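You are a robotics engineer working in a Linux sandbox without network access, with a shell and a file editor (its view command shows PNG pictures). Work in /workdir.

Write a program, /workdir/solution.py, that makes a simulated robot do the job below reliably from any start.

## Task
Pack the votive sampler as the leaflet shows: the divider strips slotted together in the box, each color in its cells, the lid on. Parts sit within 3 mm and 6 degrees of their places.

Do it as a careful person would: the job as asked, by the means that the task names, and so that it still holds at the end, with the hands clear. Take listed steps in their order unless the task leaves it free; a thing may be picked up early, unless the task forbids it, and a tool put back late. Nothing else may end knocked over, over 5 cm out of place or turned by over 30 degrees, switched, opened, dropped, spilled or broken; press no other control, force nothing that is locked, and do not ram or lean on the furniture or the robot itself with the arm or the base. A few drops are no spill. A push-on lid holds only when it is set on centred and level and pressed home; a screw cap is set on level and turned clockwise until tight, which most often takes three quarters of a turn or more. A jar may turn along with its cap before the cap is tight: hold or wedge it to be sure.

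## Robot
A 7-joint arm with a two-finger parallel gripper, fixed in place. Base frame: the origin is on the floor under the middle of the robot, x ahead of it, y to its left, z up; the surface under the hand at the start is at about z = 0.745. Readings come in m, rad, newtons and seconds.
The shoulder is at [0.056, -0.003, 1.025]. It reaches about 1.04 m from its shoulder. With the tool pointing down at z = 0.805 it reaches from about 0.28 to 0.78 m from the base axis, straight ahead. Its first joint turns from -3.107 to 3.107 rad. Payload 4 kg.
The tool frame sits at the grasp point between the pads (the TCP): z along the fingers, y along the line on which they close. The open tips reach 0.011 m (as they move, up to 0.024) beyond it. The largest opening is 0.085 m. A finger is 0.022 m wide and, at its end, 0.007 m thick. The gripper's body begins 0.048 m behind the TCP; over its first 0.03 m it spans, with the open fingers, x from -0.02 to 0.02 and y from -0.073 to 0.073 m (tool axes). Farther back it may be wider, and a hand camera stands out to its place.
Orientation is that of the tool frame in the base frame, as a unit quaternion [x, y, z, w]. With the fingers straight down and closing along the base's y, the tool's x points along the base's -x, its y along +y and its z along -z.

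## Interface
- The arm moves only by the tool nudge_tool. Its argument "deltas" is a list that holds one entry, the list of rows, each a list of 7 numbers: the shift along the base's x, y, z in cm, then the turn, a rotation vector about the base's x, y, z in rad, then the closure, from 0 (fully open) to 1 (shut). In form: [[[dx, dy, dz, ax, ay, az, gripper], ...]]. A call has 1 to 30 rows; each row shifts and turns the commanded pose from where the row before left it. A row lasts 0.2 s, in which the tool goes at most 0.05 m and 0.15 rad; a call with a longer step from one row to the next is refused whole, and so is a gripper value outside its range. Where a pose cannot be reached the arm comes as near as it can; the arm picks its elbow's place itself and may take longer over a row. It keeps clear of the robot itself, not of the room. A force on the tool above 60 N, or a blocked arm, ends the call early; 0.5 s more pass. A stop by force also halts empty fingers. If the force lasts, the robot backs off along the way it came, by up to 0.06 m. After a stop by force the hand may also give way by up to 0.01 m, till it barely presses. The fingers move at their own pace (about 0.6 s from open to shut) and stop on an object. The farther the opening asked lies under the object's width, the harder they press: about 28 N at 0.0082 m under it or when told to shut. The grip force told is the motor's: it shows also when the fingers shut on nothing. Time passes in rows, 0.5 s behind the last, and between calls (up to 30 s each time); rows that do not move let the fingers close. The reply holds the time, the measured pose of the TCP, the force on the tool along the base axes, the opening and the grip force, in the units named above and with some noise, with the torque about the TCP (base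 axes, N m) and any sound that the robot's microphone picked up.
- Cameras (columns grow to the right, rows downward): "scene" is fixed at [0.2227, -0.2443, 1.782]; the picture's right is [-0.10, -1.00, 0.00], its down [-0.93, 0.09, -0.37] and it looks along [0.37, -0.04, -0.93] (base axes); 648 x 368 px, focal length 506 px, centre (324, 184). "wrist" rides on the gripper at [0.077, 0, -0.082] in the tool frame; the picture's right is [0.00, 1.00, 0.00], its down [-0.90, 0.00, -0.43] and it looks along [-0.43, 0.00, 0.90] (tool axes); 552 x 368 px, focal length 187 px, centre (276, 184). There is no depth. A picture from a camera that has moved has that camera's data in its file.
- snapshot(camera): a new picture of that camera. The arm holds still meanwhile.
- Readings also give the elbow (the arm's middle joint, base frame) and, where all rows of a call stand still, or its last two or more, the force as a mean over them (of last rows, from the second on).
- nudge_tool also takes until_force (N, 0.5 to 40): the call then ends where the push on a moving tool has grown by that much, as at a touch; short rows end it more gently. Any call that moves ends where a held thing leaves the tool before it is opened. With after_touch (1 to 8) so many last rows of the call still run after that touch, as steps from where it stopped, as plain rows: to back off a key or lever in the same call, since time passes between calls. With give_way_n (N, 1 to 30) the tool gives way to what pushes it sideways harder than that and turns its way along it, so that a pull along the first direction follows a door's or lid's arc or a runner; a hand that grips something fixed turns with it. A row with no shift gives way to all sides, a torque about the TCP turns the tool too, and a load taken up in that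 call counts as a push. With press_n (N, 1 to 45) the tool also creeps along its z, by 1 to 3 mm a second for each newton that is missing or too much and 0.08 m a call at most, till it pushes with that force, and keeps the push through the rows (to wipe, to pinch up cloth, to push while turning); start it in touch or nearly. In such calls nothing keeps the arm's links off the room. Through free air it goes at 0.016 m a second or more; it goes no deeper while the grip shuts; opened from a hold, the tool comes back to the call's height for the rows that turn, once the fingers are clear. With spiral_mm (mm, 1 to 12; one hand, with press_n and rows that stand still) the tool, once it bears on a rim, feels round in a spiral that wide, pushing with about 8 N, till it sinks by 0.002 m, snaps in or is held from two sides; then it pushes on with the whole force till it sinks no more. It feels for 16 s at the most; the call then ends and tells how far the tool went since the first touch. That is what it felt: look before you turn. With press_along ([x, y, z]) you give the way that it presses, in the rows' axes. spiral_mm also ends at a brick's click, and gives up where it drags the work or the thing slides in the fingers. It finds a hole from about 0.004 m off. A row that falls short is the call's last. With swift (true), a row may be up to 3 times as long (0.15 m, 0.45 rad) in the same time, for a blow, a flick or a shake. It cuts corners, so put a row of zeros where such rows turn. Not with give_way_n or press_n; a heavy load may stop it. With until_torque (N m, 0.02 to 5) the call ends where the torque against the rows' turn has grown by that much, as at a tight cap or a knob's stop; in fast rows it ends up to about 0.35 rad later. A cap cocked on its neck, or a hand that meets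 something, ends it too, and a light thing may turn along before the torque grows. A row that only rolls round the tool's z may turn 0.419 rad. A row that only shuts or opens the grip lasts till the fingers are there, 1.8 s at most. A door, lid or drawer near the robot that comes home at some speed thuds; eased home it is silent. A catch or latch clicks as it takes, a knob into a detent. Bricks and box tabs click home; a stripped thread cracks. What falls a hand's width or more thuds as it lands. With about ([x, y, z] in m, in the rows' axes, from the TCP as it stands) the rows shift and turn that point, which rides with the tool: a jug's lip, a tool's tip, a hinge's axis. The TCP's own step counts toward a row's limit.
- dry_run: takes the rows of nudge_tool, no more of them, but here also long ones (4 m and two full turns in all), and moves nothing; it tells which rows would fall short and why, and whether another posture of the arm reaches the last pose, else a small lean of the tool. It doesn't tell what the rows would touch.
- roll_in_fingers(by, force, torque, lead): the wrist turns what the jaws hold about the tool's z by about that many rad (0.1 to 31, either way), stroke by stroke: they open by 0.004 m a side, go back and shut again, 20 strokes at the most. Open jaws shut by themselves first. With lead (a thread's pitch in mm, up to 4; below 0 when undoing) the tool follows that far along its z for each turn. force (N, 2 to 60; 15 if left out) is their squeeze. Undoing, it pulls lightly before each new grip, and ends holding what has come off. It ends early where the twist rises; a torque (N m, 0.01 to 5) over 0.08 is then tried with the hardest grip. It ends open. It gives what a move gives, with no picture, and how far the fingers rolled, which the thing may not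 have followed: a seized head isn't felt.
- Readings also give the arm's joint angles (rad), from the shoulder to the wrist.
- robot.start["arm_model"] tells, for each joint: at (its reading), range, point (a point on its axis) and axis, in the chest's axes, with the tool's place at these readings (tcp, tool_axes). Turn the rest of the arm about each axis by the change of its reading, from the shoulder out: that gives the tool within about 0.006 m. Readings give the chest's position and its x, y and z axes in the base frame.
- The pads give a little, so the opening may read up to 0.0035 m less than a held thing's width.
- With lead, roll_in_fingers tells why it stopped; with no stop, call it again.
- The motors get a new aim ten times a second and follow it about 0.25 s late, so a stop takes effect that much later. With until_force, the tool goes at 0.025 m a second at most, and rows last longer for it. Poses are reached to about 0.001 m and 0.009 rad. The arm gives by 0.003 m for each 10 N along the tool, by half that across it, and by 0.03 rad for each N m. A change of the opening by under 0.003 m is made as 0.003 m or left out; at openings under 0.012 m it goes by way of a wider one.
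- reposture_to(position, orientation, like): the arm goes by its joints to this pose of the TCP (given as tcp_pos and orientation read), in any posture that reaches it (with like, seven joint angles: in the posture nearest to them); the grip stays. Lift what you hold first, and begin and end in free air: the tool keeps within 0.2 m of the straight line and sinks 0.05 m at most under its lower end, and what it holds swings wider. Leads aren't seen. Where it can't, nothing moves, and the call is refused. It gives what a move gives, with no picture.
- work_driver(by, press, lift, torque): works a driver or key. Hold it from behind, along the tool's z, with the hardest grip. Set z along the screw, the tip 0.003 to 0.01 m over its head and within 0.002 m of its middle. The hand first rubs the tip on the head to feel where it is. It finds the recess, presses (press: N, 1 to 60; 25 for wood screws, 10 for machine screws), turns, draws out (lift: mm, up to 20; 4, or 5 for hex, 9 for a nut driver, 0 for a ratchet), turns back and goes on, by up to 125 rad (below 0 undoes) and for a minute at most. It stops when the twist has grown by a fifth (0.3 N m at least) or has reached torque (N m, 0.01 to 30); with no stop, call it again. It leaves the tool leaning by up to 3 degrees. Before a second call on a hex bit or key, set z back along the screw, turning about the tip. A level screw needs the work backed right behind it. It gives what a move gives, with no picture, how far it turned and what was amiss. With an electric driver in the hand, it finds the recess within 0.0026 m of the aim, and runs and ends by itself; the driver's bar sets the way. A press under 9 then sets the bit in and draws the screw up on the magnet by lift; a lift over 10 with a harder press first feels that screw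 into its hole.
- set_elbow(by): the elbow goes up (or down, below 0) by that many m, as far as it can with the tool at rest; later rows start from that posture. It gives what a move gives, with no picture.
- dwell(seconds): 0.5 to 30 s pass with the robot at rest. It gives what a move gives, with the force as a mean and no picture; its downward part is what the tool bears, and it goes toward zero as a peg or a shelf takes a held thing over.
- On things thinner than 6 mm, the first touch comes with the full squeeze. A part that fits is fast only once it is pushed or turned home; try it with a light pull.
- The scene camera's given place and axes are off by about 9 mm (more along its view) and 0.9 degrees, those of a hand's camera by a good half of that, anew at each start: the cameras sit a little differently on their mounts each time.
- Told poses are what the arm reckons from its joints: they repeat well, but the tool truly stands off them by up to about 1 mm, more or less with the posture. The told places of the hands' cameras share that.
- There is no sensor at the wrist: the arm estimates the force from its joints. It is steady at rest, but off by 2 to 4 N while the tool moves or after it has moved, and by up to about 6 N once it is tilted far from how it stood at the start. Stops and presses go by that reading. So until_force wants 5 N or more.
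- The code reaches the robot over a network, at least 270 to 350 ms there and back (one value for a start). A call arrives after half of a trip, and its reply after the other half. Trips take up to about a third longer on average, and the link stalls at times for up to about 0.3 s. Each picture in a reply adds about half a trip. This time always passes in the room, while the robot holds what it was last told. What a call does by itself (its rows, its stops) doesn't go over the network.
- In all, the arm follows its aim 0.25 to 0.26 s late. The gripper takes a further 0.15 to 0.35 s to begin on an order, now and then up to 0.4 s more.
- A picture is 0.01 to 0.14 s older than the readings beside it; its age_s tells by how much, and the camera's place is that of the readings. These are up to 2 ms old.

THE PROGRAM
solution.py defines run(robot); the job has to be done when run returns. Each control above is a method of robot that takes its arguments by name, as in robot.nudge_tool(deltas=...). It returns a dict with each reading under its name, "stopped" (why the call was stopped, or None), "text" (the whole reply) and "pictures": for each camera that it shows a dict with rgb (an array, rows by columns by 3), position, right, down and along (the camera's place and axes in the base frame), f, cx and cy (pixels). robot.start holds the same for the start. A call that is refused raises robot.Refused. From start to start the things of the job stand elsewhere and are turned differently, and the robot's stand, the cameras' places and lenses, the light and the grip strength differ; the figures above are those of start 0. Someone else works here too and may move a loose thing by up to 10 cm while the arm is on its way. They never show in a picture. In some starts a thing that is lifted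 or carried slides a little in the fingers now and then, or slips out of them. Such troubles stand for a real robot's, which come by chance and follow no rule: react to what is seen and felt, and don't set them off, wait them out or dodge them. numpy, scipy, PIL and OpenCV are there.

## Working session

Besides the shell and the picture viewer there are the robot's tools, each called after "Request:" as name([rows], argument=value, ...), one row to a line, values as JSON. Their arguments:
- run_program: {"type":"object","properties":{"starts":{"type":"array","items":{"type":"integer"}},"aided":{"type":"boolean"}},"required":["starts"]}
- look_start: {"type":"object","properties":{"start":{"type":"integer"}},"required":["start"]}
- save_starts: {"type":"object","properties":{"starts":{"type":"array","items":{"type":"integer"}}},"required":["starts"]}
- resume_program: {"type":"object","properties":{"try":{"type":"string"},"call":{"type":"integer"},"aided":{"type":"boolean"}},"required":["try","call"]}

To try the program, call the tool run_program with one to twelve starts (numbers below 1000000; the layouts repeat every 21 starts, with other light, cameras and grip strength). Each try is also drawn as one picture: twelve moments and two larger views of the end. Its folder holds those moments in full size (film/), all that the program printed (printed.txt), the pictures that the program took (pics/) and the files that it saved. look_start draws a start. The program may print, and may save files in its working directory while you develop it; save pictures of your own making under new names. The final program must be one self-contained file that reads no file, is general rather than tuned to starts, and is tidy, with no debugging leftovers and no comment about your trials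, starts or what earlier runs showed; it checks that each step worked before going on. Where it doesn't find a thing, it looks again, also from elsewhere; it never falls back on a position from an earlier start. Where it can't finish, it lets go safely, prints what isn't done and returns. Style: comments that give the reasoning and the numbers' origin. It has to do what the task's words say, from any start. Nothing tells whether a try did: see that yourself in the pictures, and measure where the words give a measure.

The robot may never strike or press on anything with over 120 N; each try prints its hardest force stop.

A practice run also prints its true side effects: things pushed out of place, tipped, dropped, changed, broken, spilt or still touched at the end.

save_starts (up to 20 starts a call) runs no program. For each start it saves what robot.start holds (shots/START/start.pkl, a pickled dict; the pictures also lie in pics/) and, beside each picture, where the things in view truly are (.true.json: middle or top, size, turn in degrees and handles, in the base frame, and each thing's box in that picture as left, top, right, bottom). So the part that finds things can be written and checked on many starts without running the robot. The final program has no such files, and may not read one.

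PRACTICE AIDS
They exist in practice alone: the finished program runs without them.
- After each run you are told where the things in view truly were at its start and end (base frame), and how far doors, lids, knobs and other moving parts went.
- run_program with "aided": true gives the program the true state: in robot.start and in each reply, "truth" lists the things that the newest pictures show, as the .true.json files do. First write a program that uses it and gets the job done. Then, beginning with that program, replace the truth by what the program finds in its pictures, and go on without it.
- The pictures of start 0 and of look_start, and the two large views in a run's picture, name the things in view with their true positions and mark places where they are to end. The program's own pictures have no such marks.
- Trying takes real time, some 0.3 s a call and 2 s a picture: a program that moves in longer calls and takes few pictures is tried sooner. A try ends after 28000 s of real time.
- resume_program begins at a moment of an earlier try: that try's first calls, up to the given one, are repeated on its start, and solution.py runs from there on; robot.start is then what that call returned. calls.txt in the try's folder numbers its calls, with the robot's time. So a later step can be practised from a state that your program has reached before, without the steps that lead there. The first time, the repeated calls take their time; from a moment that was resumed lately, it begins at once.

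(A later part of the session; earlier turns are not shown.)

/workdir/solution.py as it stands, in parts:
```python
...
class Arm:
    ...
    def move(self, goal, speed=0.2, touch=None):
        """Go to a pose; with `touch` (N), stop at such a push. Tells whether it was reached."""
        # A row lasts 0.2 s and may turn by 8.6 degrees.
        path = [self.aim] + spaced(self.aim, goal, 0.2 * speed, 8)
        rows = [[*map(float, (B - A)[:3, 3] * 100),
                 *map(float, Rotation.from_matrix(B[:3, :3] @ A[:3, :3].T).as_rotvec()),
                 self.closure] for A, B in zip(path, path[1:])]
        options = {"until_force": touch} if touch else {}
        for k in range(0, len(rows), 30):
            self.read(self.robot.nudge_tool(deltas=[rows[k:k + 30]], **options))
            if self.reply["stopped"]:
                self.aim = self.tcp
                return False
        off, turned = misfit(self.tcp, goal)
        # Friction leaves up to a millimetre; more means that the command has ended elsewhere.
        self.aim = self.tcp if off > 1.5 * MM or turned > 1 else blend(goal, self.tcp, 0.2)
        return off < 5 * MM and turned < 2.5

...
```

View /workdir/endmont_0.png

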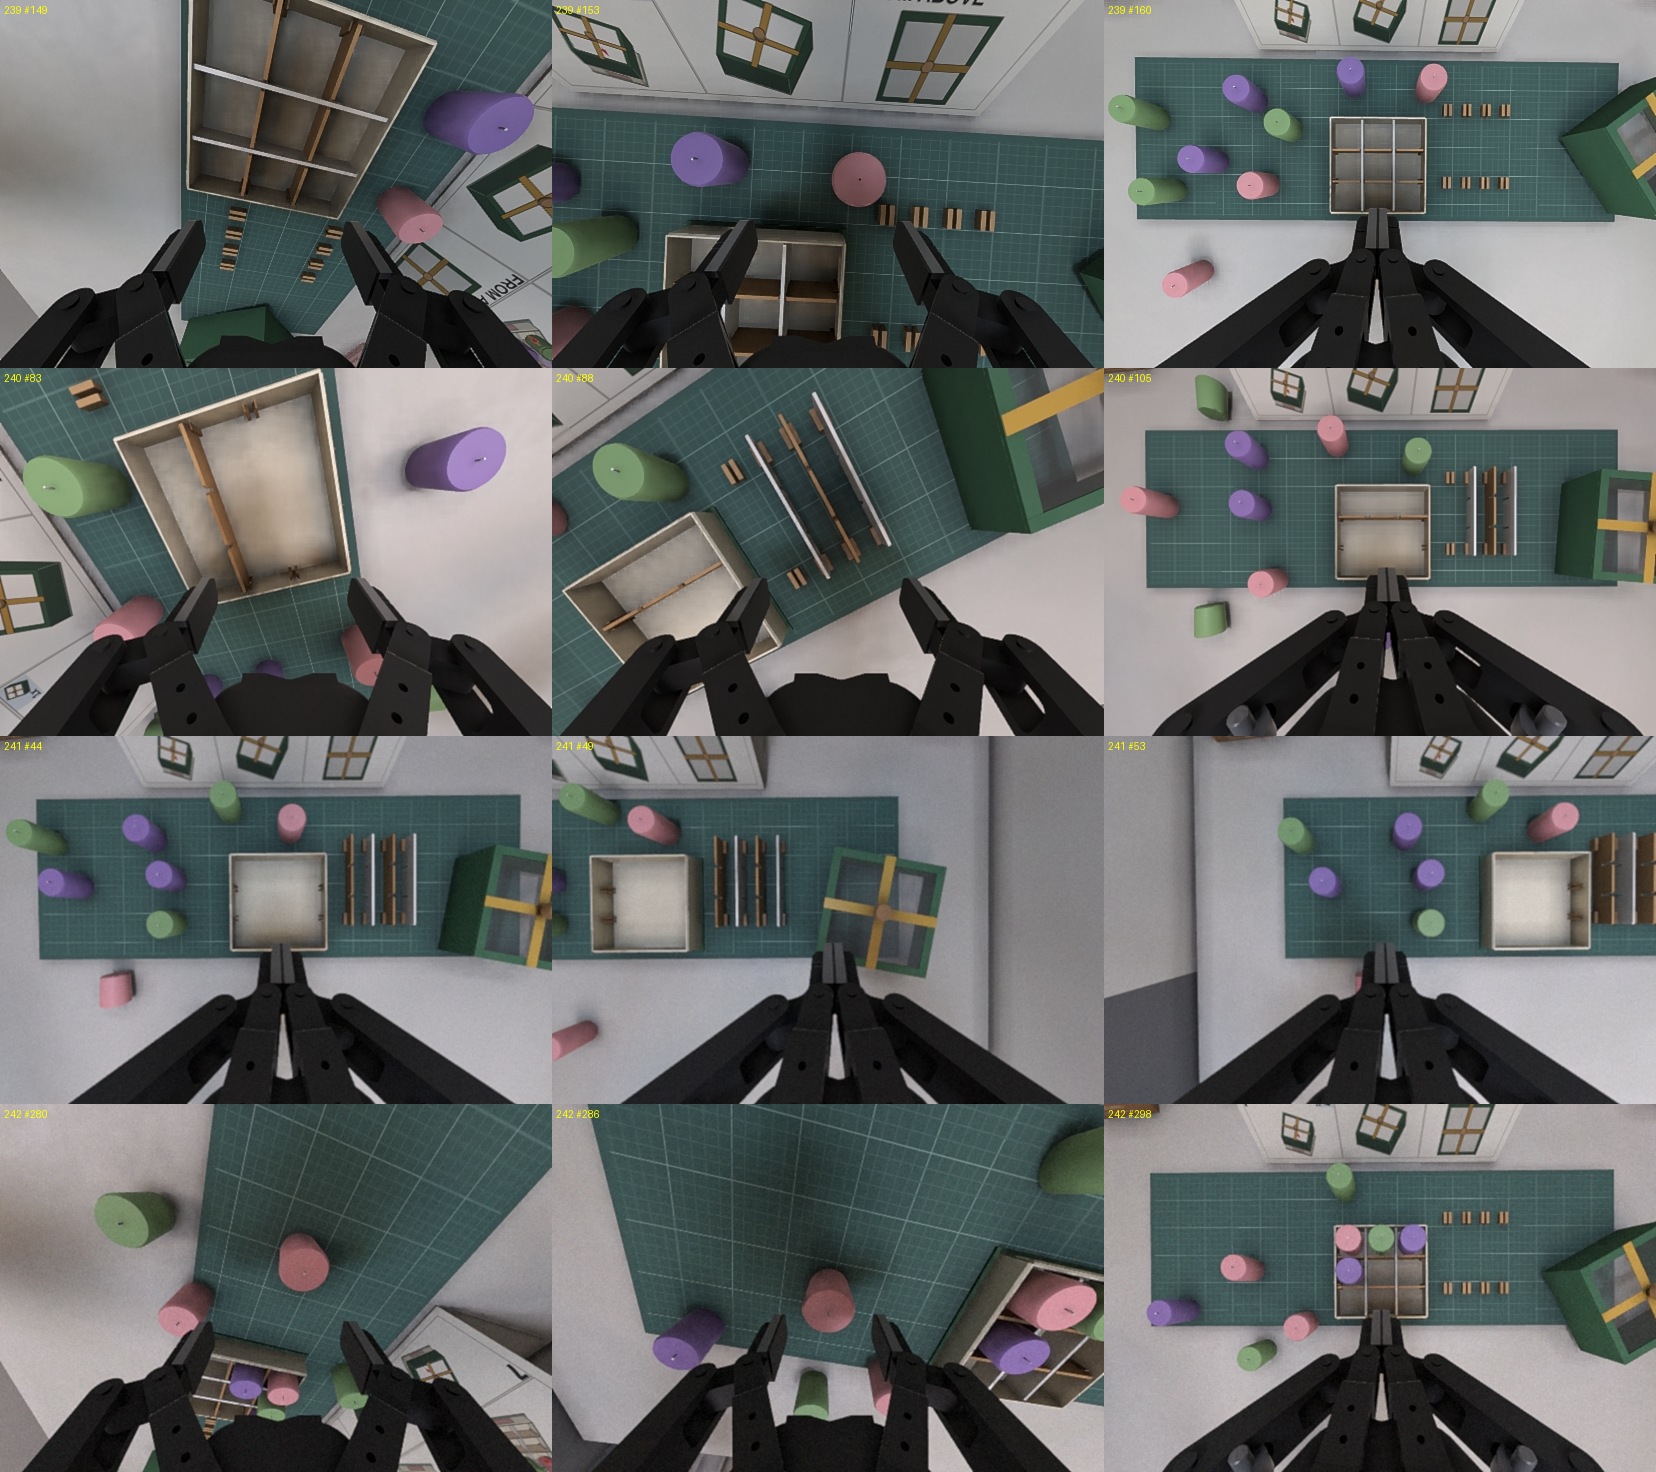

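View /workdir/endmont_1.png

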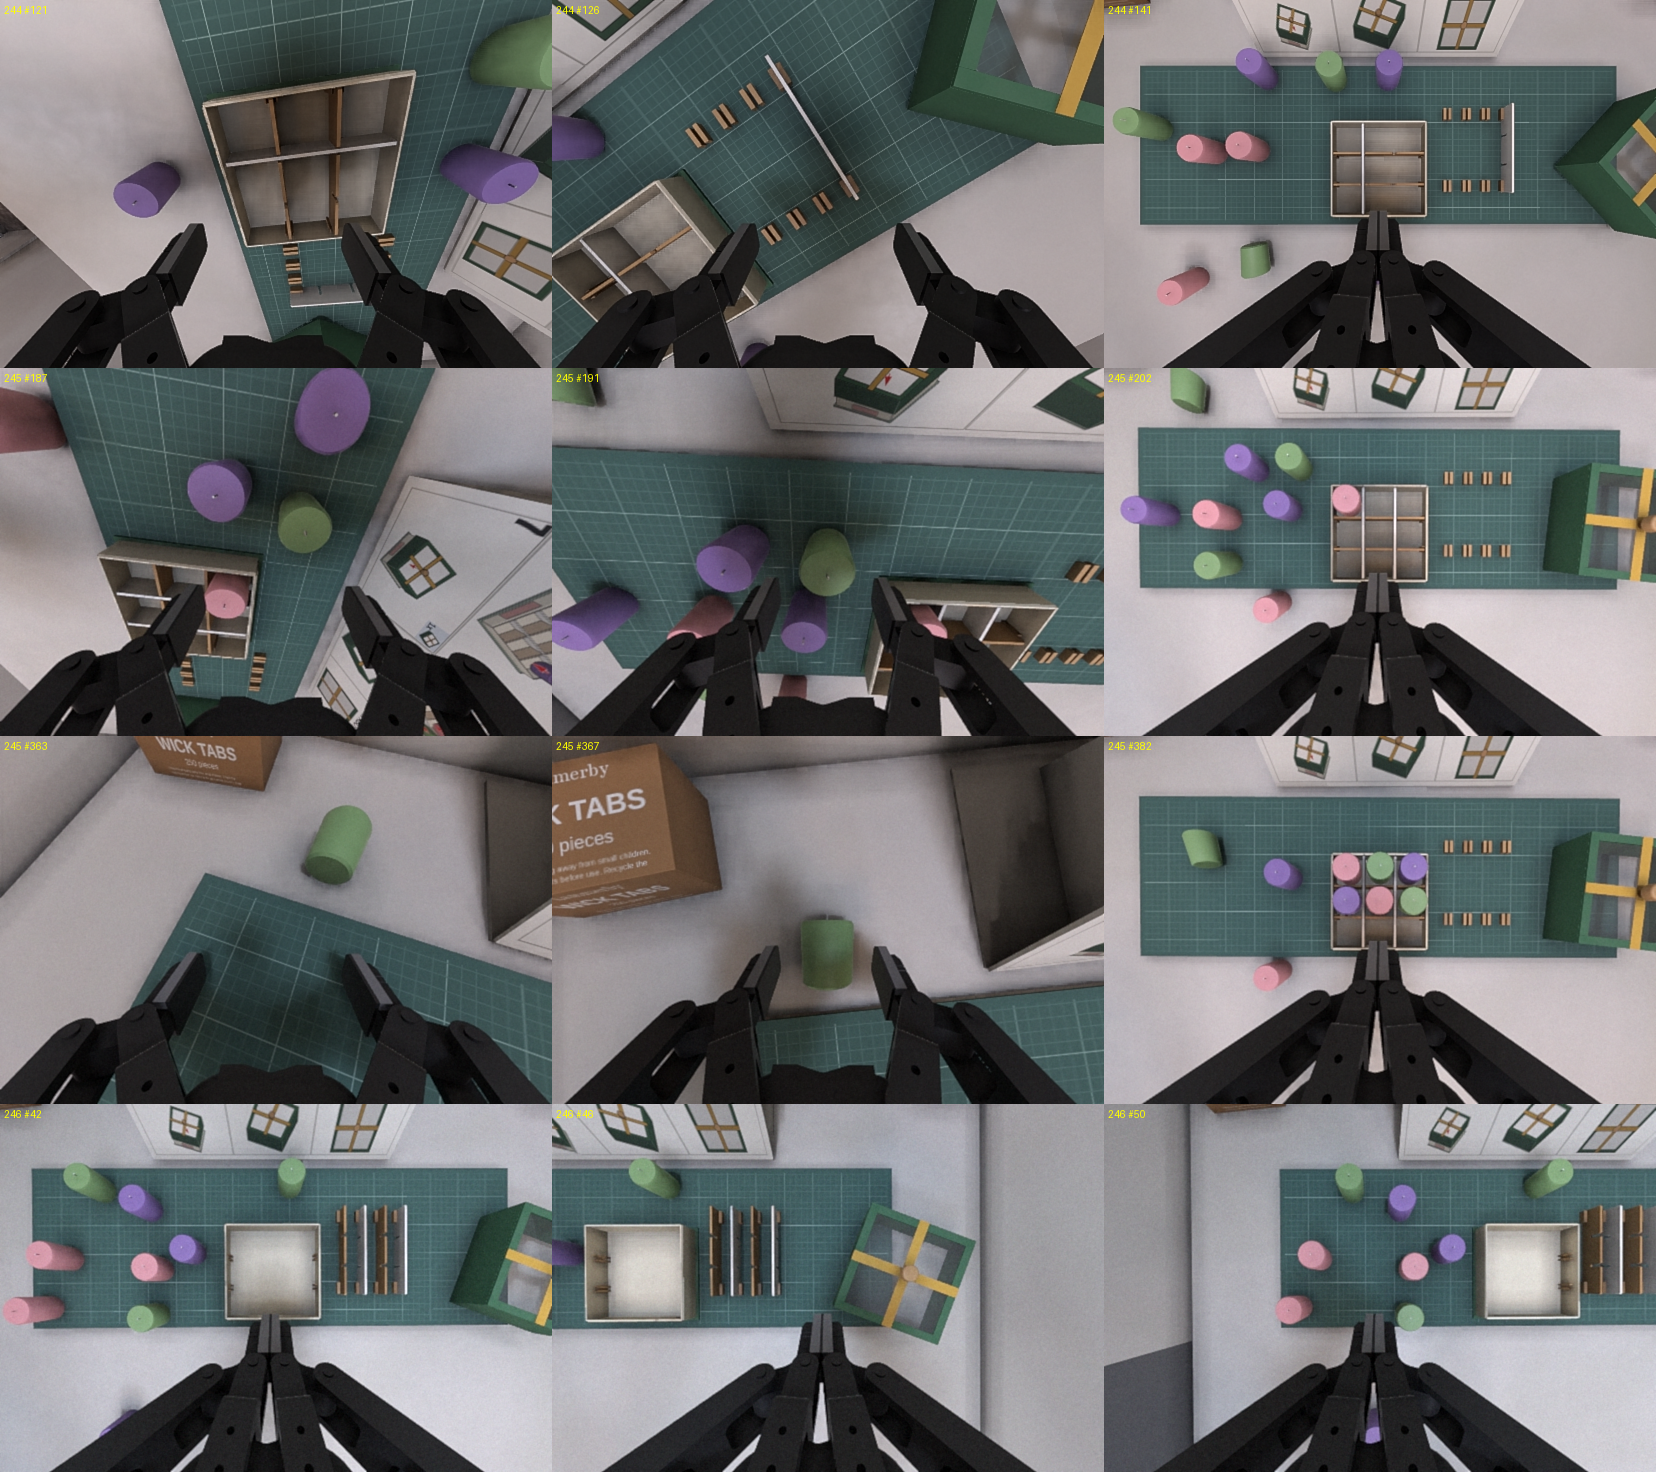

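View /workdir/endmont_2.png

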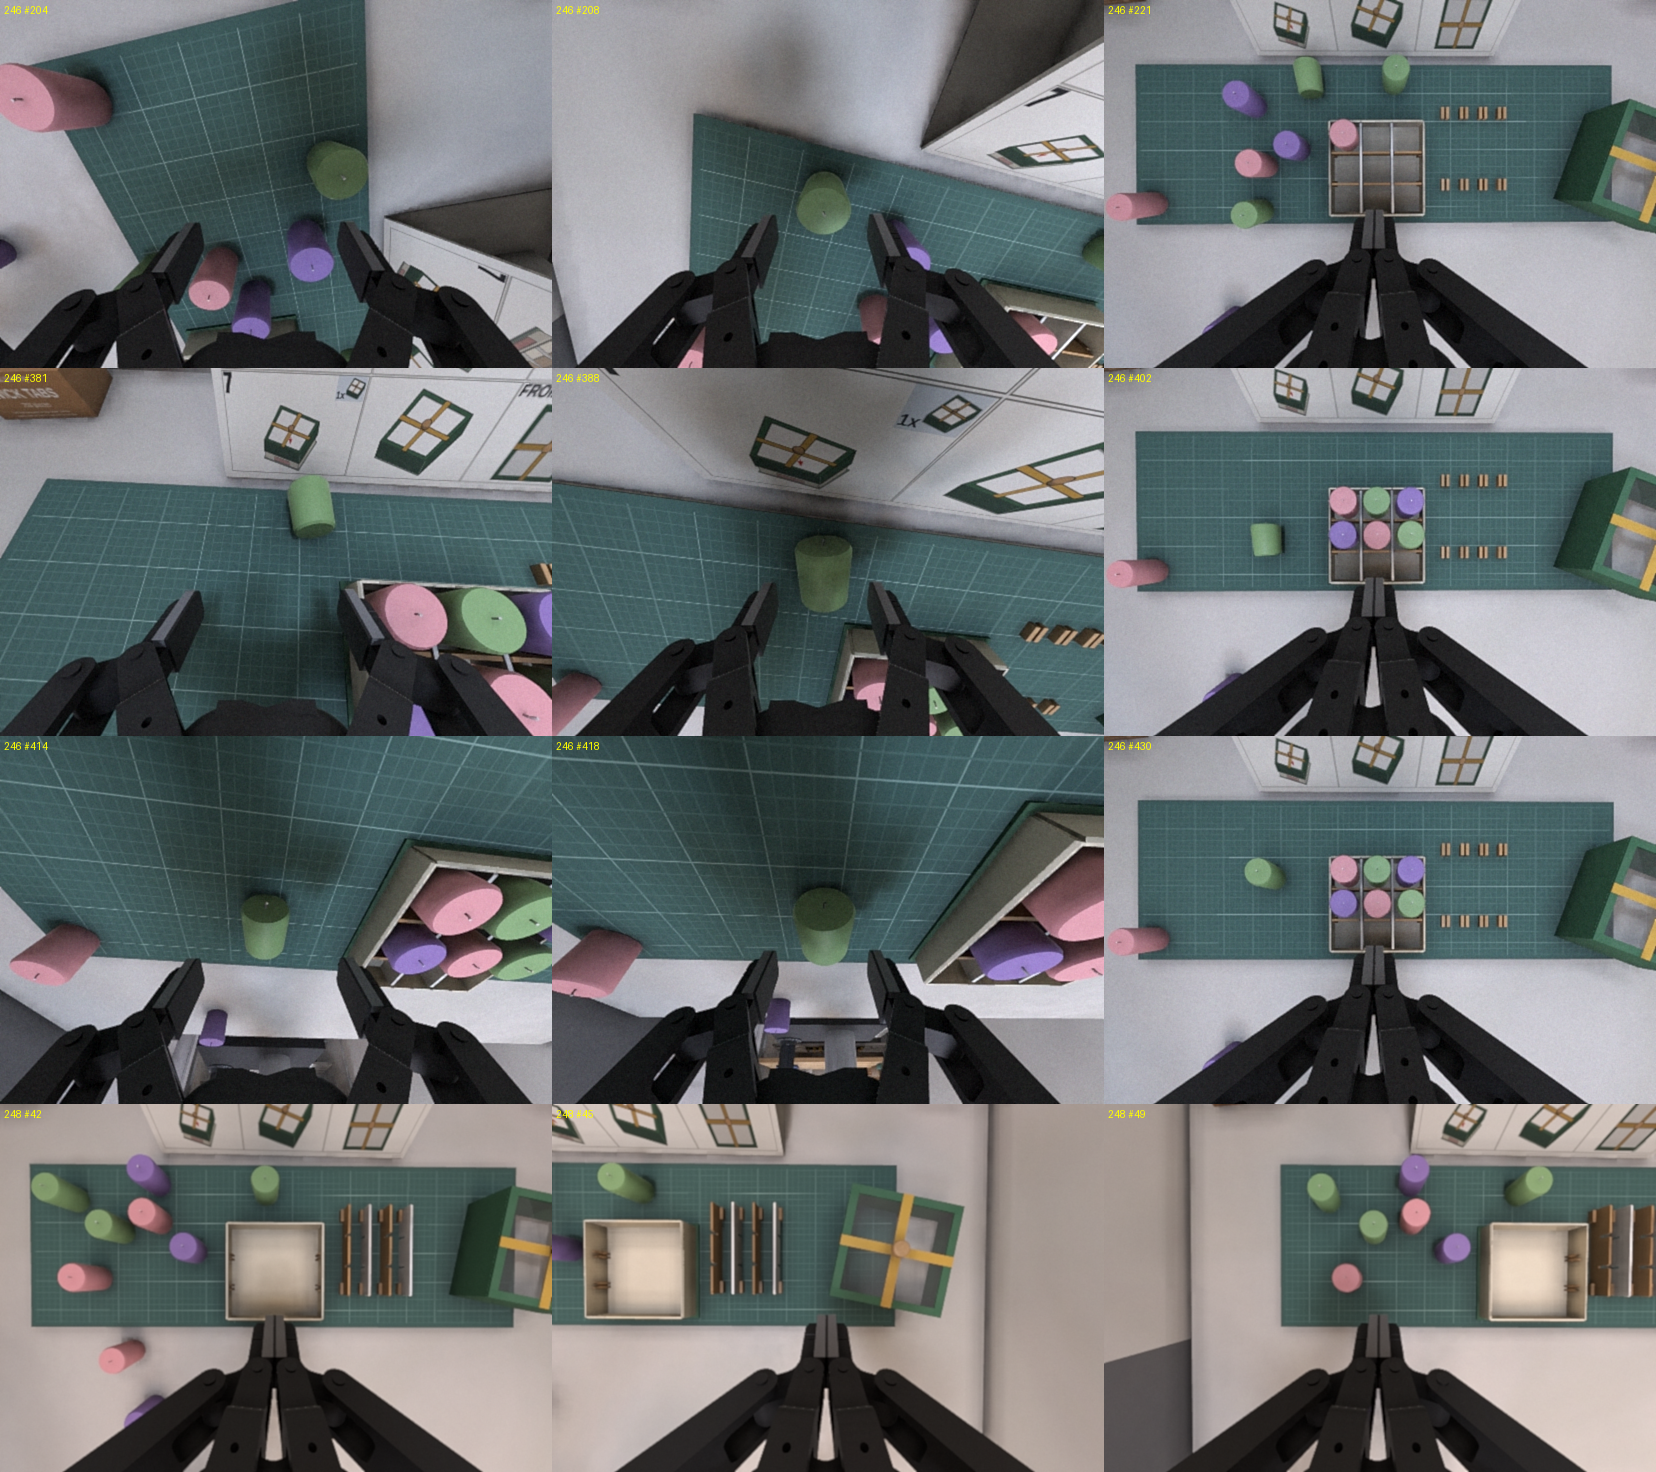

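View /workdir/endmont_3.png

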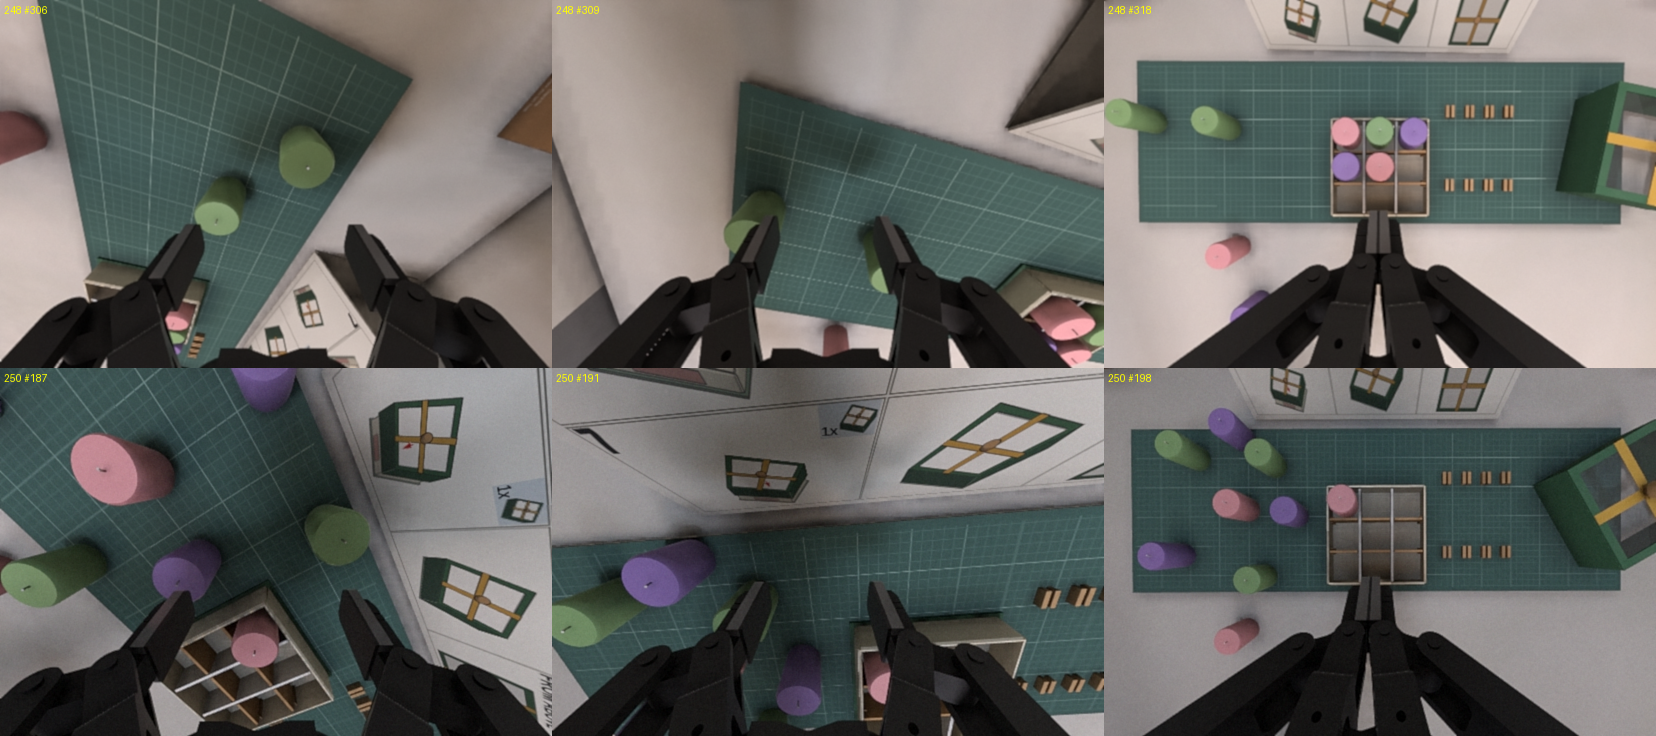

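```bash
cd /workdir; for e in "239 152 160" "240 87 105" "242 285 298" "244 125 141" "245 190 202" "246 207 221" "248 308 318" "250 190 198"; do set -- $e; echo "== $1"; sed -n "$2,$3p" runs/044_start$1/calls.txt | tr '\n' ';' | sed 's/nudge_tool/n/g'; echo; done; grep -n -E "class .*(Exception|Error|Retry|Lost|Slip)|raise " solution.py | head -70
```

```text
== 239
152 268.6 s n;153 269.6 s n;154 269.8 s snapshot;155 272.2 s n;156 274.4 s n;157 275.5 s n;158 277.6 s n;159 279.7 s n;160 280.6 s n;
== 240
87 168.8 s n;88 169.8 s n;89 170.1 s snapshot;90 174.7 s n;91 175.0 s snapshot;92 177.5 s n;93 181.6 s n;94 182.6 s n;95 183.6 s n;96 183.9 s snapshot;97 185.4 s n;98 187.8 s n;99 188.8 s n;100 189.8 s n;101 190.1 s snapshot;102 191.5 s n;103 195.2 s n;104 196.2 s n;105 197.2 s n;
== 242
285 503.0 s snapshot;286 504.3 s n;287 507.6 s n;288 509.0 s n;289 510.7 s n;290 512.3 s n;291 512.7 s snapshot;292 514.2 s n;293 517.0 s n;294 518.0 s n;295 518.4 s snapshot;296 519.9 s n;297 524.0 s n;298 524.4 s snapshot;
== 244
125 250.2 s n;126 252.4 s set_elbow;127 254.5 s n;128 255.6 s n;129 256.6 s n;130 256.9 s snapshot;131 258.4 s n;132 261.7 s n;133 262.0 s snapshot;134 263.4 s n;135 265.6 s n;136 266.7 s n;137 267.8 s n;138 268.2 s snapshot;139 269.6 s n;140 272.8 s n;141 273.8 s n;
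== 245
190 348.0 s n;191 350.2 s n;192 352.3 s n;193 353.3 s n;194 354.3 s n;195 354.6 s snapshot;196 355.9 s n;197 358.6 s n;198 360.3 s n;199 361.9 s n;200 363.5 s n;201 363.8 s snapshot;202 365.4 s n;
== 246
207 393.7 s n;208 395.9 s n;209 398.1 s n;210 399.3 s n;211 399.7 s snapshot;212 401.0 s n;213 403.8 s n;214 405.7 s n;215 407.4 s n;216 409.1 s n;217 409.5 s snapshot;218 411.0 s n;219 413.8 s n;220 414.9 s n;221 416.0 s n;
== 248
308 570.7 s n;309 572.6 s n;310 573.0 s snapshot;311 574.5 s n;312 577.5 s n;313 577.9 s snapshot;314 579.4 s n;315 583.6 s n;316 583.9 s snapshot;317 586.1 s n;318 589.8 s n;
== 250
190 364.7 s snapshot;191 366.1 s n;192 367.1 s n;193 369.9 s n;194 371.6 s n;195 373.3 s n;196 375.1 s n;197 375.5 s snapshot;198 377.1 s n;
47:class Retry(Exception):
1365:        raise Retry(otherwise)
1401:            raise Retry("it slipped out of the fingers")
1450:        raise Retry("there was no place to look from")
1475:            raise Retry("the box was not found")
1569:            raise Retry(f"no {colour} strip was found")
1591:            raise Retry("the strip does not go in")
1618:            raise Retry("the strip is hemmed in")
```

```bash
cd /workdir; cat runs/044_start240/pics/088_wrist.json; echo; sed -n 1385,1412p solution.py; python3 - <<'E'
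import glob,os,re
for s,a,b in [(239,153,160),(240,88,105),(242,286,298),(244,126,141),(245,191,202),(246,208,221),(248,309,318),(250,191,198)]:
    calls=[l.split() for l in open(f'runs/044_start{s}/calls.txt')]
    snaps=[i for i,c in enumerate(calls) if c[3]=='snapshot']
    P=sorted(int(os.path.basename(f).split('_')[0]) for f in glob.glob(f'runs/044_start{s}/pics/*_wrist.png'))[1:]
    print(s,len(snaps),len(P))
    if len(snaps)==len(P):
        i,j=snaps[P.index(a)],snaps[P.index(b)]
        print('  ',[(c[3][:5],round(float(c[1])-float(calls[k+i-1][1]),1)) for k,c in enumerate(calls[i:j+1])])
E
```

```text
{"position": [0.5962, -0.2952, 0.9506], "right": [-0.4835, -0.8753, -0.0018], "down": [-0.861, 0.4752, 0.1815], "along": [-0.1581, 0.0892, -0.9833], "f": 187.2, "cx": 276.0, "cy": 184.0, "age_s": 0.049}
        way = find_way(self.scene, arm.aim, goal, shape if self.load is None else np.vstack([shape, self.load]))
        need(way, "no clear way was found")
        for T in way + [goal]:
            if misfit(arm.aim, T)[0] > MM or misfit(arm.aim, T)[1] > 1:
                arm.raise_elbow()
                arm.move(T, speed=0.22 if self.load is None else 0.15)
                self.check_hold()
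                need(not arm.reply["stopped"], "the arm was stopped on its way")
        need(arm.settle(goal) if misfit(arm.tcp, goal)[0] > 0.7 * MM else True, "a pose was out of reach")

    def check_hold(self):
        if self.load is not None and self.arm.gap < 0.6 * self.taken_at[1]:
            # A leaning strip that was taken by its edges may stand up between the pads.
            self.taken_at = (self.taken_at[0], self.arm.gap)
            need(abs(self.arm.gap - STRIP_THICK) > MM, "it turned in the fingers")
            self.unload()
            raise Retry("it slipped out of the fingers")

    def unload(self):
        if self.load is not None and self.astray is not None:
            self.astray = apply(self.arm.tcp, self.load[:, :3]).mean(0)
        self.load = None

    def take(self, grasp, width, points, to_ground=False):
        """Come down on a thing and grip it; `points` outline it in the base frame.
        With `to_ground`, the fingertips feel for what it lies on."""
        arm = self.arm
        free = arm.move(grasp @ pose([0, 0, 2 * MM * to_ground]), speed=0.05, touch=10)
239 80 80
   [('snaps', 0.4), ('nudge', 1.4), ('nudge', 1.6), ('nudge', 1.0), ('nudge', 2.0), ('nudge', 1.8), ('snaps', 0.3)]
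240 110 110
   [('snaps', 0.3), ('nudge', 2.3), ('nudge', 2.0), ('nudge', 1.0), ('nudge', 1.0), ('nudge', 2.2), ('nudge', 1.6), ('nudge', 1.2), ('nudge', 2.5), ('nudge', 1.2), ('nudge', 1.6), ('nudge', 1.0), ('nudge', 1.3), ('nudge', 2.1), ('nudge', 1.1), ('snaps', 0.2)]
242 83 83
   [('snaps', 0.4), ('nudge', 2.5), ('nudge', 2.4), ('nudge', 1.2), ('nudge', 2.6), ('nudge', 1.3), ('nudge', 1.3), ('nudge', 1.7), ('nudge', 1.1), ('nudge', 1.2), ('nudge', 2.5), ('snaps', 0.4)]
244 95 95
   [('snaps', 0.3), ('nudge', 2.4), ('nudge', 2.0), ('nudge', 1.0), ('nudge', 1.1), ('nudge', 2.2), ('nudge', 1.7), ('nudge', 1.3), ('nudge', 1.2), ('nudge', 1.2), ('nudge', 1.5), ('nudge', 1.3), ('nudge', 2.8), ('snaps', 0.4)]
245 99 99
   [('snaps', 0.3), ('nudge', 2.5), ('nudge', 2.1), ('nudge', 1.2), ('nudge', 2.4), ('nudge', 1.2), ('nudge', 1.7), ('nudge', 1.0), ('nudge', 1.2), ('nudge', 2.4), ('snaps', 0.3)]
246 106 106
   [('snaps', 0.4), ('nudge', 2.5), ('nudge', 2.2), ('nudge', 1.3), ('nudge', 2.8), ('nudge', 2.4), ('nudge', 1.3), ('nudge', 1.7), ('nudge', 1.1), ('nudge', 1.3), ('nudge', 2.4), ('nudge', 1.1), ('snaps', 0.4)]
248 86 86
   [('snaps', 0.4), ('nudge', 1.9), ('nudge', 1.7), ('nudge', 1.1), ('nudge', 2.1), ('nudge', 3.6), ('nudge', 1.1), ('nudge', 1.1), ('snaps', 0.5)]
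250 84 84
   [('snaps', 0.5), ('nudge', 1.9), ('nudge', 1.8), ('nudge', 1.2), ('nudge', 1.9), ('nudge', 2.5), ('snaps', 0.4)]
```

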